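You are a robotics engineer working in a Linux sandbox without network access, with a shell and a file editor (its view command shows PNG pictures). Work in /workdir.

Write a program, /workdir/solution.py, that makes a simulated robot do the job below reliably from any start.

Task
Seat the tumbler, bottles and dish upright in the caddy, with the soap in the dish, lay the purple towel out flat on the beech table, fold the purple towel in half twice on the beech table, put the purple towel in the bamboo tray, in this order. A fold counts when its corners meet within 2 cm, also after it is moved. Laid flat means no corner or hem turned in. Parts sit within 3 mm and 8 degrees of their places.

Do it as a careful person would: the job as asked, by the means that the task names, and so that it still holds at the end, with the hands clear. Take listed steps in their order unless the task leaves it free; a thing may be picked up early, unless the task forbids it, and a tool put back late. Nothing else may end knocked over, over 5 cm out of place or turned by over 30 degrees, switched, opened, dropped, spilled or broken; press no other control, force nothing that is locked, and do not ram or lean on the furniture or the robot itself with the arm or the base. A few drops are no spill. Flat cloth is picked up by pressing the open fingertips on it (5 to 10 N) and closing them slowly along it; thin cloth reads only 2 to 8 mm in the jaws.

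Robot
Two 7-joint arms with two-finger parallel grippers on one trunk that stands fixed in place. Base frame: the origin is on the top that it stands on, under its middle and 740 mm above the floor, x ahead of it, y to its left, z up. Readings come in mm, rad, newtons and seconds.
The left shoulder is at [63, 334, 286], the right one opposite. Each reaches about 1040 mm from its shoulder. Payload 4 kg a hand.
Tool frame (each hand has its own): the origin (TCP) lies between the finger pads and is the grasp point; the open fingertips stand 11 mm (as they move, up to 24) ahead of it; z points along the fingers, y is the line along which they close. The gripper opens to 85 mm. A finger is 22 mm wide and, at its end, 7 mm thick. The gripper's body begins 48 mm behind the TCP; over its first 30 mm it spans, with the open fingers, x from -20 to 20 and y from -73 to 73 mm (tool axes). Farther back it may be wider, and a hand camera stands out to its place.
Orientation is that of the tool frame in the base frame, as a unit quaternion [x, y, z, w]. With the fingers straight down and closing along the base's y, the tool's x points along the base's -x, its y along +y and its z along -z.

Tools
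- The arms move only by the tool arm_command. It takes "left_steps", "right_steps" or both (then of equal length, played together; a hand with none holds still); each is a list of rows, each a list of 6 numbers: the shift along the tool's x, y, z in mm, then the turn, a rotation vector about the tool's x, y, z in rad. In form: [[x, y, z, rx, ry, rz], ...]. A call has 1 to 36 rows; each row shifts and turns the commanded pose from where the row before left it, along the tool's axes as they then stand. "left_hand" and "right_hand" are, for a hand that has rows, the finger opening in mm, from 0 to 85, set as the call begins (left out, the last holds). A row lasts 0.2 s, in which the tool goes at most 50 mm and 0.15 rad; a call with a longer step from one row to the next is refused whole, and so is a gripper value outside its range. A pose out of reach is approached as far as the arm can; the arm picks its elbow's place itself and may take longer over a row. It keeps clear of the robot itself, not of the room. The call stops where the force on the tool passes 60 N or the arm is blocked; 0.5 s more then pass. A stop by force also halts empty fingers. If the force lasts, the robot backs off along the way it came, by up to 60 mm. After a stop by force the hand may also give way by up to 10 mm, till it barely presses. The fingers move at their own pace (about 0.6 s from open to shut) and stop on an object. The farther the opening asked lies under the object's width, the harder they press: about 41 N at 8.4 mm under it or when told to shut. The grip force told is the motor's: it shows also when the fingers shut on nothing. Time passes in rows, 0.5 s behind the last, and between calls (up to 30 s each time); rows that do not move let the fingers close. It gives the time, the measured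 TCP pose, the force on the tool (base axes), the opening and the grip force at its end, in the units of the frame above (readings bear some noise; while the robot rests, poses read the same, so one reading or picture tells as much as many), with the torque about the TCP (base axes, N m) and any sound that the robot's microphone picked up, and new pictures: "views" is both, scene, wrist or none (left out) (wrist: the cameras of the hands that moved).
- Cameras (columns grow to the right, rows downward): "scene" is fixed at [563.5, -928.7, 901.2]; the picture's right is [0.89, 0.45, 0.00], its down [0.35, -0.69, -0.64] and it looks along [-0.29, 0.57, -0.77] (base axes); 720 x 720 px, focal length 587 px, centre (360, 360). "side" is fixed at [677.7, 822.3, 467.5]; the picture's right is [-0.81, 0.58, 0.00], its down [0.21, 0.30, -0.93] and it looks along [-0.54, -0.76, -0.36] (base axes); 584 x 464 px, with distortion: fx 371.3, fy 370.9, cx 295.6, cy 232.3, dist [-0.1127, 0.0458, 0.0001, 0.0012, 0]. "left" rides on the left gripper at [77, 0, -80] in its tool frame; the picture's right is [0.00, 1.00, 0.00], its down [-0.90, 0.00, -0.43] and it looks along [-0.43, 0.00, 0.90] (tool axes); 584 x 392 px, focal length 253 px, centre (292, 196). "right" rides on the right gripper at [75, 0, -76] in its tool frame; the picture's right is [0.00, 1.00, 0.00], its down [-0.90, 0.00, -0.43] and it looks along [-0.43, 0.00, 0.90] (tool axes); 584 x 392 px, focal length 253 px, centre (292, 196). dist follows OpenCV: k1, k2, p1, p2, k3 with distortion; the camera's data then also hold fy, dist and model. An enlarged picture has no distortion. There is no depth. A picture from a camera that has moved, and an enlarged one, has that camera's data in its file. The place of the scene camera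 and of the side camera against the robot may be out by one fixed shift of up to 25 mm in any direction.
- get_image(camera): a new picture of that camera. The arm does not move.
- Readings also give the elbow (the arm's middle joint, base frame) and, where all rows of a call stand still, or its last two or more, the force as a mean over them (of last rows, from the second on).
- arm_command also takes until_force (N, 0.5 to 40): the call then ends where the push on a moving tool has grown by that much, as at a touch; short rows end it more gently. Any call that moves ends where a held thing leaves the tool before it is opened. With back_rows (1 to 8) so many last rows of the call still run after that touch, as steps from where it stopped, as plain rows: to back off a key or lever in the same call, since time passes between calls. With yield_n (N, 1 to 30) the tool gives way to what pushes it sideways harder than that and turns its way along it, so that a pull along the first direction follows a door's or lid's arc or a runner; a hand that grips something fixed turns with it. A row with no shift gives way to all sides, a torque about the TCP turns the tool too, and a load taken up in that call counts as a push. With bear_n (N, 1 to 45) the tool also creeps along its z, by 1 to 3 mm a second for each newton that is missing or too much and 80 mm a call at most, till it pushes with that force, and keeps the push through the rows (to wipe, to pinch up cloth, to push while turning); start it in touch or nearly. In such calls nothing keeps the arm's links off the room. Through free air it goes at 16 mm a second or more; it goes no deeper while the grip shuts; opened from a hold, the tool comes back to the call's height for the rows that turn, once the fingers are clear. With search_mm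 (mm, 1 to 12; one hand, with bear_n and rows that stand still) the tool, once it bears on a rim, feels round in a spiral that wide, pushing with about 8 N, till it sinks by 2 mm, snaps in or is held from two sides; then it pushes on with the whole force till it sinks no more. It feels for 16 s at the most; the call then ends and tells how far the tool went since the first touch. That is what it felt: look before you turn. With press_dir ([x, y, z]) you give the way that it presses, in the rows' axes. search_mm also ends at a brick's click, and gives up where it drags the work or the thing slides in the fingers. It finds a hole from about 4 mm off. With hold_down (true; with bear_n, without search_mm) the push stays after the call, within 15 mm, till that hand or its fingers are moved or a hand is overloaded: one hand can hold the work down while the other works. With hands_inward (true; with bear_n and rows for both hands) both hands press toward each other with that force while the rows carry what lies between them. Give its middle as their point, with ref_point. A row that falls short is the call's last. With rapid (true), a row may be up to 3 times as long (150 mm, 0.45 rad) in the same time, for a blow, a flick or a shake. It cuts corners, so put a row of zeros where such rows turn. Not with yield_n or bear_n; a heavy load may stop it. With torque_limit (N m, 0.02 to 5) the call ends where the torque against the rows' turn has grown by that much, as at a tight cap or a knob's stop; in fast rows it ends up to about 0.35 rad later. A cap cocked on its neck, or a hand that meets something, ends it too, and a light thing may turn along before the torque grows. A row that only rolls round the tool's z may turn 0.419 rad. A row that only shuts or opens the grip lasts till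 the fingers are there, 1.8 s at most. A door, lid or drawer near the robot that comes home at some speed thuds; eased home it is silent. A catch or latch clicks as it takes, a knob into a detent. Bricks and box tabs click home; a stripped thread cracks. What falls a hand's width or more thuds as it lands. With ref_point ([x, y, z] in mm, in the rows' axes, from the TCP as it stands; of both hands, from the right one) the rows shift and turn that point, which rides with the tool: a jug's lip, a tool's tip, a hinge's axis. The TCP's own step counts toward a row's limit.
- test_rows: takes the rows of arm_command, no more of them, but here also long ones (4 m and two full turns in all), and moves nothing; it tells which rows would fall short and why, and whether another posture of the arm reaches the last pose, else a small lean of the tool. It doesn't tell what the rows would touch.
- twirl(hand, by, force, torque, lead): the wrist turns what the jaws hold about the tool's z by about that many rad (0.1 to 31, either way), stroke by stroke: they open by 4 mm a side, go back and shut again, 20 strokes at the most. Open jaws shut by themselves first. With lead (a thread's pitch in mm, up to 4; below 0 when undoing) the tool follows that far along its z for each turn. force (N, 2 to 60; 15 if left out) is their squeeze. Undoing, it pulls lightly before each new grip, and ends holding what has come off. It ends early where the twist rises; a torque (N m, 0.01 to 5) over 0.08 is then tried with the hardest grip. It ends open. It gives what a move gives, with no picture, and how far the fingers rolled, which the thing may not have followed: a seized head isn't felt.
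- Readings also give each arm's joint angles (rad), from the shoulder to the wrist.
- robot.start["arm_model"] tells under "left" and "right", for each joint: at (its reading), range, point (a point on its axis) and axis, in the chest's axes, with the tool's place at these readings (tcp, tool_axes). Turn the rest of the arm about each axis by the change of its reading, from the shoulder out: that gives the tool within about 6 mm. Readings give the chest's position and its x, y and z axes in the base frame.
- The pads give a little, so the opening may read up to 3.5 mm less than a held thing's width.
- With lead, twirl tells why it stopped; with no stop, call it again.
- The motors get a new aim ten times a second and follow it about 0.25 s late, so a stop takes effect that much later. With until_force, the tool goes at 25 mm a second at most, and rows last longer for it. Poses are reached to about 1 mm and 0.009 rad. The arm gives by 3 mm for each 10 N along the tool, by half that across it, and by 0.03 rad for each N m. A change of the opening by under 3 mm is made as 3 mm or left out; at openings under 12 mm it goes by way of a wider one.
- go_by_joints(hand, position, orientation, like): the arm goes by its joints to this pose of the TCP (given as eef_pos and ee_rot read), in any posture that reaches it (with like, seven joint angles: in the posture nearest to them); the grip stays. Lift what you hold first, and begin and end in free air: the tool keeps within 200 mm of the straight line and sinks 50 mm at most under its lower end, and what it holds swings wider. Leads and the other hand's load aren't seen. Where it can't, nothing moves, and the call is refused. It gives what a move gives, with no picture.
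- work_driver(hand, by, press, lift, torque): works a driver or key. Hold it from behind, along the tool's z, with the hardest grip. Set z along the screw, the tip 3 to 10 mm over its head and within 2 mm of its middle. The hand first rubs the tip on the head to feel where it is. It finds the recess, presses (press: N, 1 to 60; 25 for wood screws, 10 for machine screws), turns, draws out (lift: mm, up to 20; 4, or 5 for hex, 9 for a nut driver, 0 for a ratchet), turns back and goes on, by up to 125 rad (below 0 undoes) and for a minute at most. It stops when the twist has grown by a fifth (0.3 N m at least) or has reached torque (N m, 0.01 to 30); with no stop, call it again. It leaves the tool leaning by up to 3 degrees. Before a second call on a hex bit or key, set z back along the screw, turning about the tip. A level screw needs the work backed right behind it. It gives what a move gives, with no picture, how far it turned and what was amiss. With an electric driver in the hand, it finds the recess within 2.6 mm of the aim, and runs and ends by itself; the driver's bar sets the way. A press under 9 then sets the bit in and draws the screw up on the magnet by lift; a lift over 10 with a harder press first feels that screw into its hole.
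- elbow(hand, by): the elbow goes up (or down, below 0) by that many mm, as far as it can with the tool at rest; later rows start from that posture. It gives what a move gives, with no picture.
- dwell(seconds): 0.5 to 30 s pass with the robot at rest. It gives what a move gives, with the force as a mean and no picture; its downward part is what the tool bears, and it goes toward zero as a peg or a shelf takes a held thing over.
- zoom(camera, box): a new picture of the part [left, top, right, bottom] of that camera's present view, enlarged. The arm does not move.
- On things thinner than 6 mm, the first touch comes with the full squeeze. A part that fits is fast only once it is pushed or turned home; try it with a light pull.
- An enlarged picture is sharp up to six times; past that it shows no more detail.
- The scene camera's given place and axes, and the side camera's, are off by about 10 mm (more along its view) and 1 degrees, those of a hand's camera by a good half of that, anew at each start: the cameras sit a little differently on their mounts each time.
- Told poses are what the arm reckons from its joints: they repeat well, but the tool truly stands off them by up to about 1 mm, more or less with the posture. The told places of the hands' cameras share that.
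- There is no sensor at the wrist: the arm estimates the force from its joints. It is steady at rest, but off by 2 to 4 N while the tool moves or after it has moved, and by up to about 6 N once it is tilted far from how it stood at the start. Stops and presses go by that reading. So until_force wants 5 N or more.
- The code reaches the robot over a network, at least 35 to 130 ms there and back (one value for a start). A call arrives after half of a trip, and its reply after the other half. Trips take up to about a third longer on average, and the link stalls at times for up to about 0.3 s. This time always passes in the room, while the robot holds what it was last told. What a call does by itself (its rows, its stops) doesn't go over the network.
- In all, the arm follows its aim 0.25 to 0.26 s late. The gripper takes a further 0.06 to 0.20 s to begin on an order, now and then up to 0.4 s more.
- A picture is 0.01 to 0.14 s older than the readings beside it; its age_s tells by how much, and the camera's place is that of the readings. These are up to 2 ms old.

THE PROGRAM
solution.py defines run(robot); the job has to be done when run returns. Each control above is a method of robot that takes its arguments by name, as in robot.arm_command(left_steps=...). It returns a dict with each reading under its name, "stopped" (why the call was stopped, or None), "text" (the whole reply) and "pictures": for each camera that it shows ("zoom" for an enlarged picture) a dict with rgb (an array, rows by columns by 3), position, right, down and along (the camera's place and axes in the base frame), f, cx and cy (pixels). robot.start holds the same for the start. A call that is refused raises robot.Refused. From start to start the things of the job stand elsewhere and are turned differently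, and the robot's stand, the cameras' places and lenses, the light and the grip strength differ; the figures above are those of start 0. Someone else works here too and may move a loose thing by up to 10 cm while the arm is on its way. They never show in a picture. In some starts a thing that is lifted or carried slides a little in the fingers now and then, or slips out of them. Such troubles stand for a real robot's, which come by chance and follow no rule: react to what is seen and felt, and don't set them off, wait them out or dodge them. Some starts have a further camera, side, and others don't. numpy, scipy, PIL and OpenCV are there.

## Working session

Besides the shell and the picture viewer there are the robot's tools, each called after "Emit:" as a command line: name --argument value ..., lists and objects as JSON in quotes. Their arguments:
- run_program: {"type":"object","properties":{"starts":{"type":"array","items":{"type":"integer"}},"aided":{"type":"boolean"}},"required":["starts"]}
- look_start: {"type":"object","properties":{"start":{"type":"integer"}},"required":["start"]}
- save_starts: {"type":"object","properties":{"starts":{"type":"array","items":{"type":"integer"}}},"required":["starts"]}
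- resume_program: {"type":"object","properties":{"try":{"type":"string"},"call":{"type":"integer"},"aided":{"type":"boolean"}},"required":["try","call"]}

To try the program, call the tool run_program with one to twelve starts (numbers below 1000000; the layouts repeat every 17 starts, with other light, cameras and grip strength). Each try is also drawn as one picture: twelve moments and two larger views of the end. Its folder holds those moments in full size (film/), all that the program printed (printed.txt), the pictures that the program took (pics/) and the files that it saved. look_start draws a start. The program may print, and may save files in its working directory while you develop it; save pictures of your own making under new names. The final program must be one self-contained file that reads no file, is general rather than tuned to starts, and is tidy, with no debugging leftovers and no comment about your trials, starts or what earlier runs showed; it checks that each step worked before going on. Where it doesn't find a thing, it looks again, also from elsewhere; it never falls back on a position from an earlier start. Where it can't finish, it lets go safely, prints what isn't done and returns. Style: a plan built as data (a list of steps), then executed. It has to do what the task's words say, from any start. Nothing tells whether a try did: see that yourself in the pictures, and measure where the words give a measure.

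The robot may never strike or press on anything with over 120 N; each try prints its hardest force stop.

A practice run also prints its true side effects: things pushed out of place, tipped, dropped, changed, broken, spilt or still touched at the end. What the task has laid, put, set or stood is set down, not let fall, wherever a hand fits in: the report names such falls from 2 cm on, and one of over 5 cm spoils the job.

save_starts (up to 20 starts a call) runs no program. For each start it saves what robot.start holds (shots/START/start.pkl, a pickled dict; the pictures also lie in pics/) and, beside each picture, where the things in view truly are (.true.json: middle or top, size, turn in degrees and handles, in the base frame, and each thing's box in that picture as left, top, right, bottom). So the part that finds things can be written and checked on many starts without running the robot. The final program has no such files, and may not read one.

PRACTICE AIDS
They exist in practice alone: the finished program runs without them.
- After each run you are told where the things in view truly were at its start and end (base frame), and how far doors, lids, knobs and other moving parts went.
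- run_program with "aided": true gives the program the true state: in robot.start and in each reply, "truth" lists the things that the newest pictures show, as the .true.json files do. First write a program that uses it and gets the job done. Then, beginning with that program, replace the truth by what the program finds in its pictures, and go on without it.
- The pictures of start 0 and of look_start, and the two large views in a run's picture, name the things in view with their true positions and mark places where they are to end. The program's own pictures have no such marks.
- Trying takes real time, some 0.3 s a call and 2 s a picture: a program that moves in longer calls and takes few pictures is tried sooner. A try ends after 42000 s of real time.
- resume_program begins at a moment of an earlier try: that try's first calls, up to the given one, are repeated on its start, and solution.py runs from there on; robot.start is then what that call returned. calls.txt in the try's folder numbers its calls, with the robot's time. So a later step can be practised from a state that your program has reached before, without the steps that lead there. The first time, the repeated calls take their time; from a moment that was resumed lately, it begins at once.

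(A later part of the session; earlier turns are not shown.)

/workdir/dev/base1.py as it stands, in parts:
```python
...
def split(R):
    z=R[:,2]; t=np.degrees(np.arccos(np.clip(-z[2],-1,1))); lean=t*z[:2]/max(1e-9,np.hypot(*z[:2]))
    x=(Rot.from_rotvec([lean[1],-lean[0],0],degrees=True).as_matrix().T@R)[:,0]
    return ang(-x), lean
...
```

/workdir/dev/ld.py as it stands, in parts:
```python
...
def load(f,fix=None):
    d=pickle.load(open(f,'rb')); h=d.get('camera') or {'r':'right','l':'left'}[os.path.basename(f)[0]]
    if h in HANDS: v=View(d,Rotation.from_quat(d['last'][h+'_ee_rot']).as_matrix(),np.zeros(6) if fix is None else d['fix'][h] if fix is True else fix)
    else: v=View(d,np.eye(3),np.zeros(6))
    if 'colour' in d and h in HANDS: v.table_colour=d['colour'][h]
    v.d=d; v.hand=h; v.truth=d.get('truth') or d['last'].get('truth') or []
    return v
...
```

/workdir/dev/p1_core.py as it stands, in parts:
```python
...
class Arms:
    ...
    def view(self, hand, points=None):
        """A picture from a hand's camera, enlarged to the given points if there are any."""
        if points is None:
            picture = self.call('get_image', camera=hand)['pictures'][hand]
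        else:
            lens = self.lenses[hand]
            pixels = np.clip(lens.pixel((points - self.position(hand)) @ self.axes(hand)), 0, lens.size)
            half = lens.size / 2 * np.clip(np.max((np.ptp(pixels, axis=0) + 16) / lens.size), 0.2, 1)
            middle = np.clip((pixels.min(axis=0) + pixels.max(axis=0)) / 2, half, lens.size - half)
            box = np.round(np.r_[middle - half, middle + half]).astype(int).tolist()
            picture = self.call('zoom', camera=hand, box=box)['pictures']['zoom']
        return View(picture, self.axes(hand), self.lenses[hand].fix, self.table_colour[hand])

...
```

View /workdir/runs/039_start104/film.png

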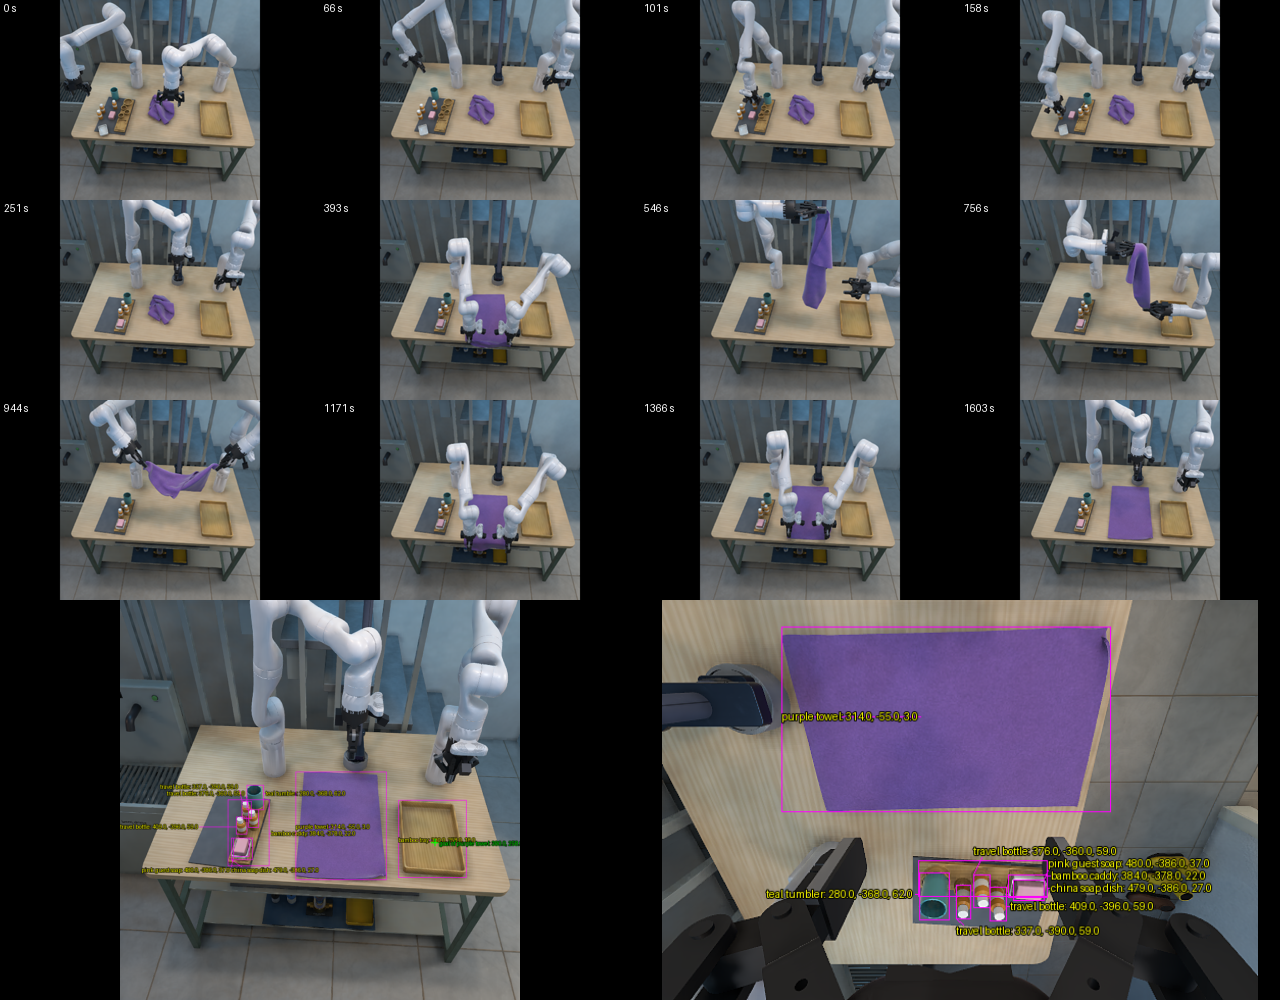

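```bash
cd /workdir; cat > dev/seq.py <<'E'
# seq.py RUNDIR t0 t1 [cols size]: montage of the downward towel pictures between two times -> /tmp/v.png
import sys,glob,json,os,cv2,numpy as np
def pictures(d):
    calls=[l.split() for l in open(d+'/calls.txt')]; calls=[c for c in calls if c[3] in('get_image','zoom')]
    fs=[f for f in sorted(glob.glob(d+'/pics/*.png')) if not os.path.basename(f).startswith('000')]
    return [(int(c[0]),float(c[1]),f,json.load(open(f[:-4]+'.json'))) for c,f in zip(calls,fs)]
if __name__=='__main__':
    ims=[]; S=int(os.environ.get('S',250)); cols=int(os.environ.get('C',8))
    for a in sys.argv[1:]:
        d,t0,t1=a.split(':'); d='/workdir/runs/'+d
        for n,t,f,j in pictures(d):
            if not float(t0)<=t<=float(t1) or (j['along'][2]>-0.5)!=bool(os.environ.get('LEVEL')): continue
            im=cv2.imread(f); l=np.log(cv2.GaussianBlur(im,(0,0),0.8).astype(np.float32)+8)
            m=cv2.morphologyEx(((l[...,0]+l[...,2]-2*l[...,1]>0.35)&(l[...,0]>l[...,2])).astype(np.uint8),cv2.MORPH_OPEN,np.ones((5,5),np.uint8))
            ys,xs=np.nonzero(m)
            if len(ys)<300: continue
            cx,cy=(xs.min()+xs.max())/2,(ys.min()+ys.max())/2; r=max(np.ptp(xs),np.ptp(ys))/2*1.08+6; k=S/(2*r)
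            c=cv2.warpAffine(im,np.array([[k,0,S/2-k*cx],[0,k,S/2-k*cy]]),(S,S),flags=cv2.INTER_AREA)
            c=np.clip(c*(235./np.percentile(im[m>0].max(1),99.5)),0,255).astype(np.uint8)
            cv2.putText(c,f"{d.split('start')[1]} t{t:.0f} c{n} {os.path.basename(f)[:5]}",(3,14),0,0.5,(0,255,255),1); ims.append(c)
    W=np.zeros(((len(ims)+cols-1)//cols*S,cols*S,3),np.uint8)
    for k,i in enumerate(ims): W[k//cols*S:k//cols*S+S,k%cols*S:k%cols*S+S]=i
    cv2.imwrite(os.environ.get('O','/tmp/v.png'),W)
E
python3 dev/seq.py 039_start104:249:1700; O=/tmp/v2.png python3 dev/seq.py 039_start106:240:1700
```

```text
(no output)
```

View /tmp/v.png

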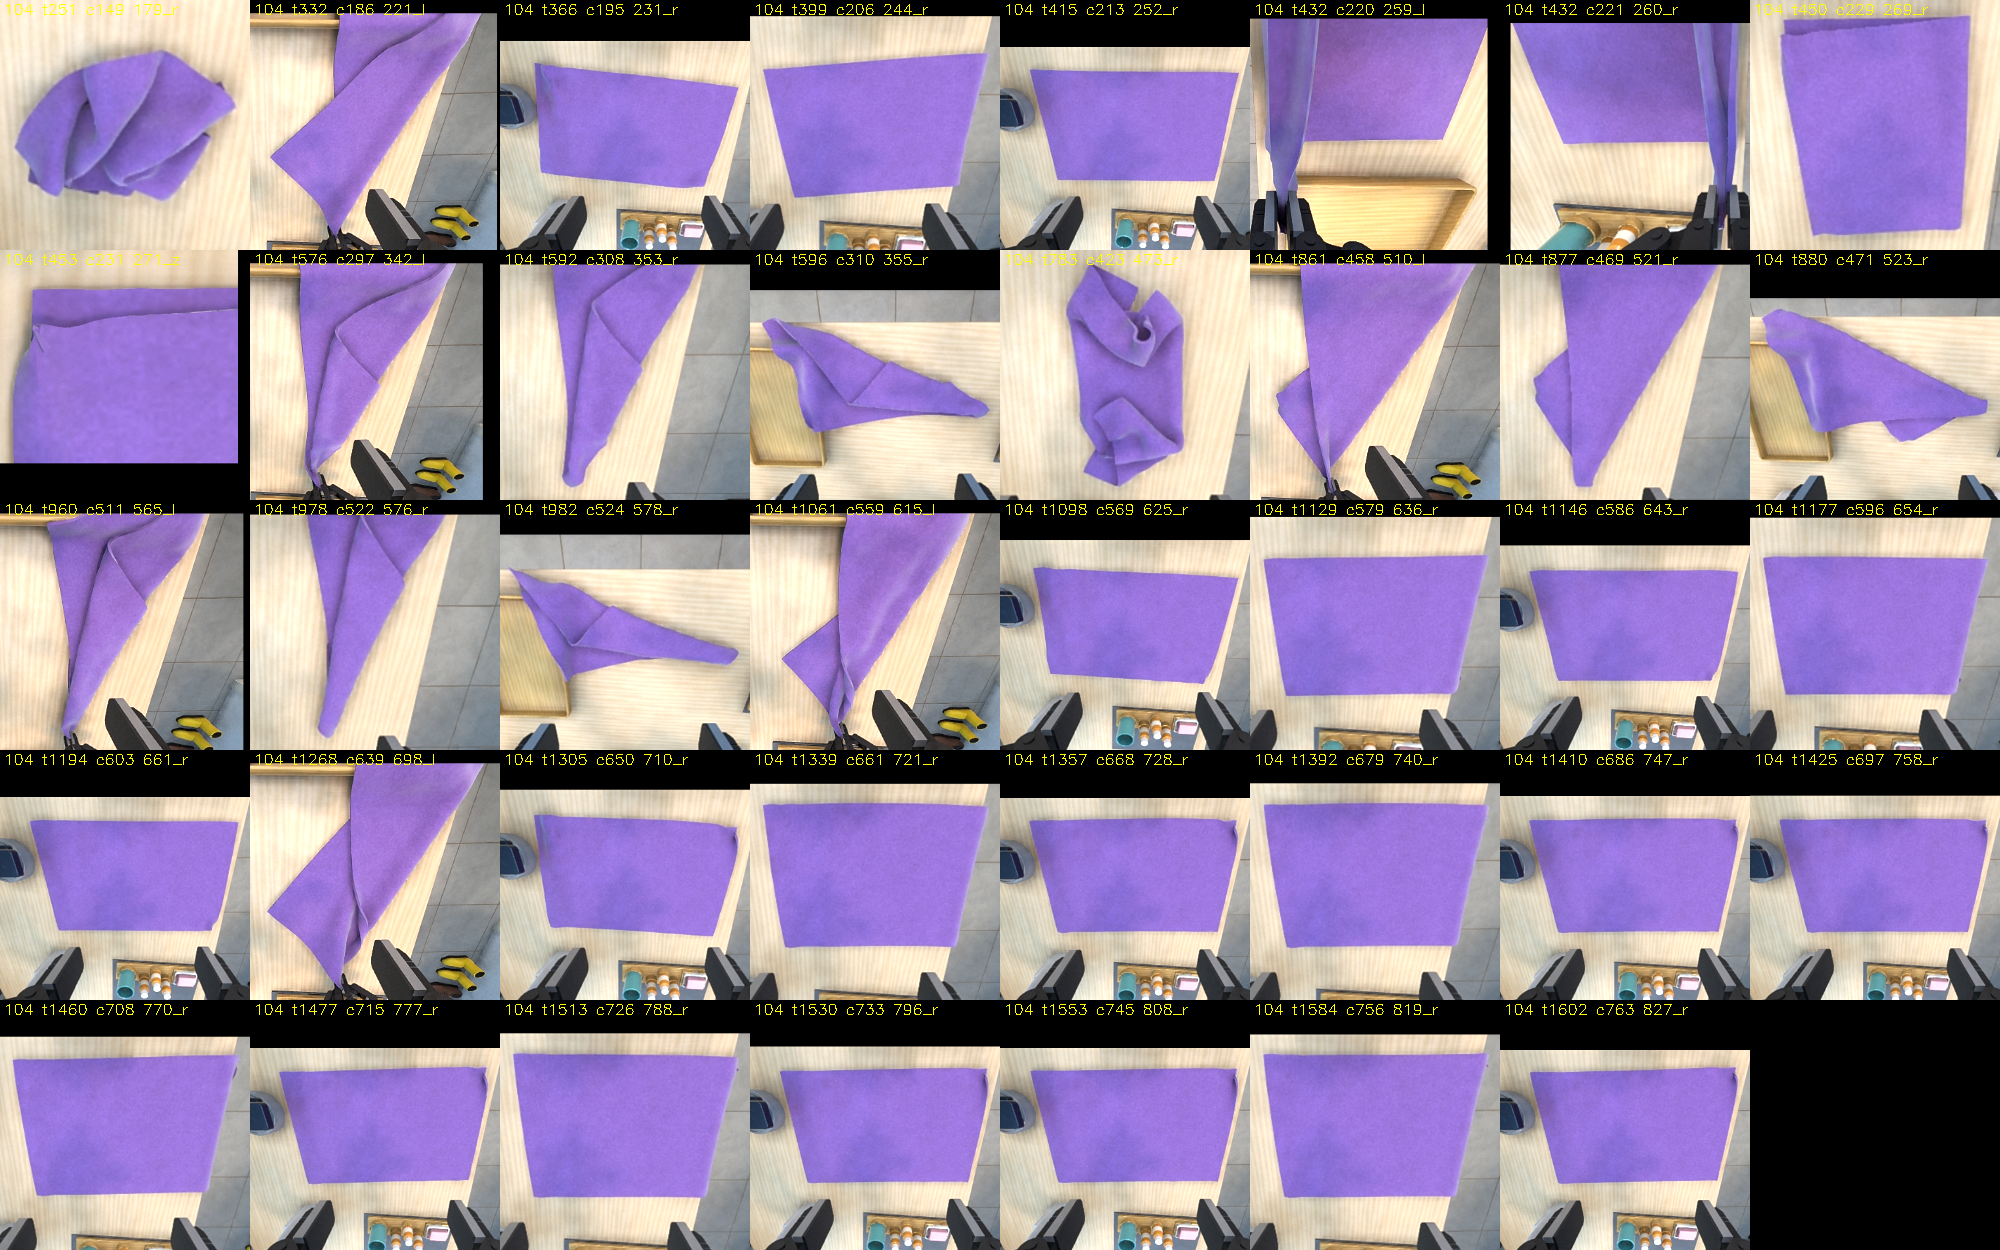

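View /tmp/v2.png

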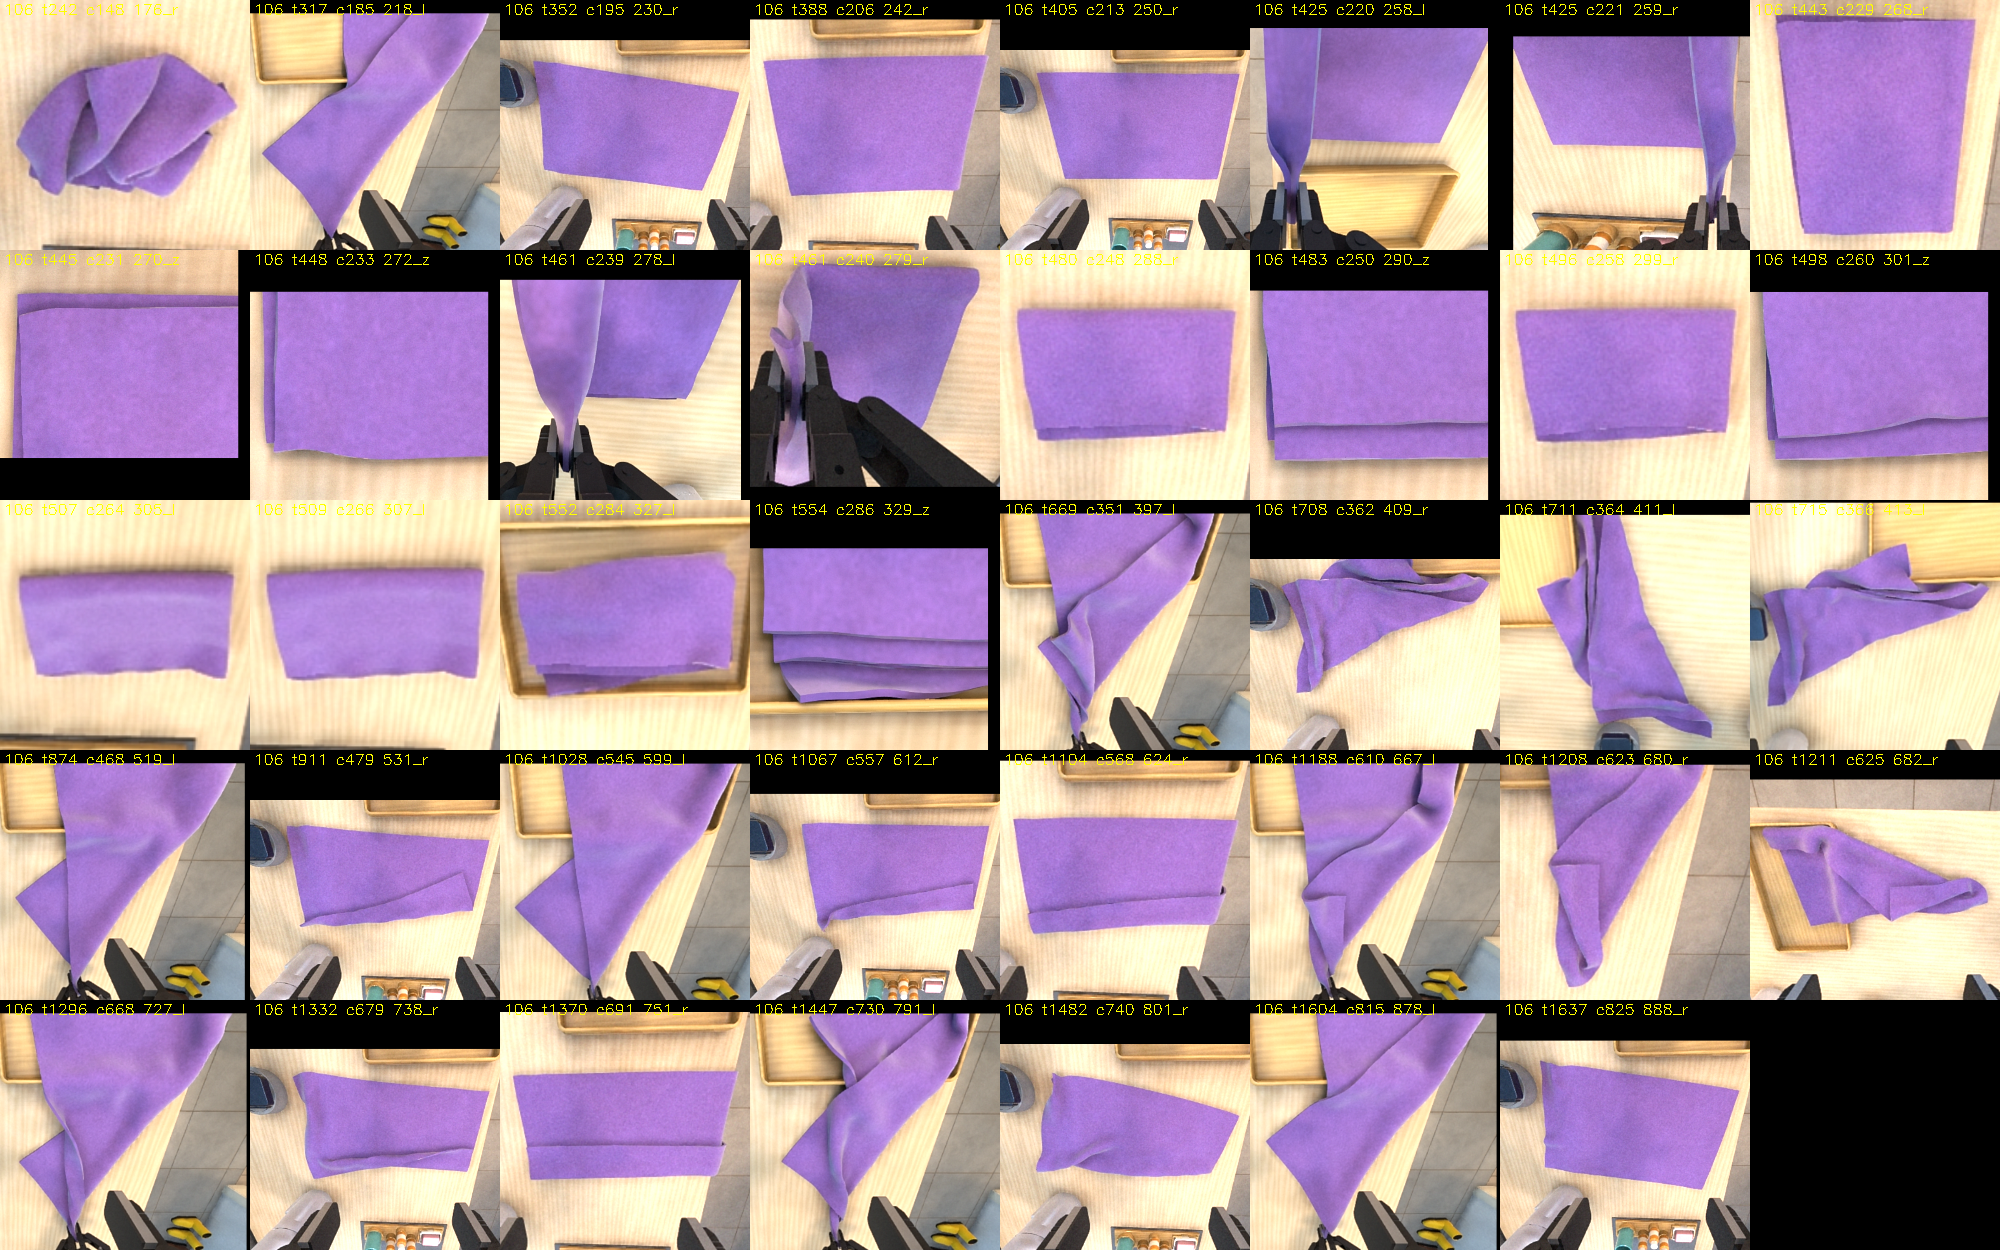

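```bash
cd /workdir; python3 dev/seq.py 039_start98:305:1700; O=/tmp/v2.png python3 dev/seq.py 039_start105:450:1115 039_start107:440:715 039_start100:590:860; for s in 98 104 106 101 105 108 107; do echo $s $(stat -c %y runs/039_start$s/pics/003_right.png | cut -c12-19) $(stat -c %y runs/039_start$s/film.png | cut -c12-19) $(stat -c %y runs/039_start$s/calls.txt | cut -c12-19); done
```

```text
98 00:00:00 00:00:00 00:00:00
104 00:00:00 00:00:00 00:00:00
106 00:00:00 00:00:00 00:00:00
101 00:00:00 00:00:00 00:00:00
105 00:00:00 00:00:00 00:00:00
108 00:00:00 00:00:00 00:00:00
107 00:00:00 00:00:00 00:00:00
```

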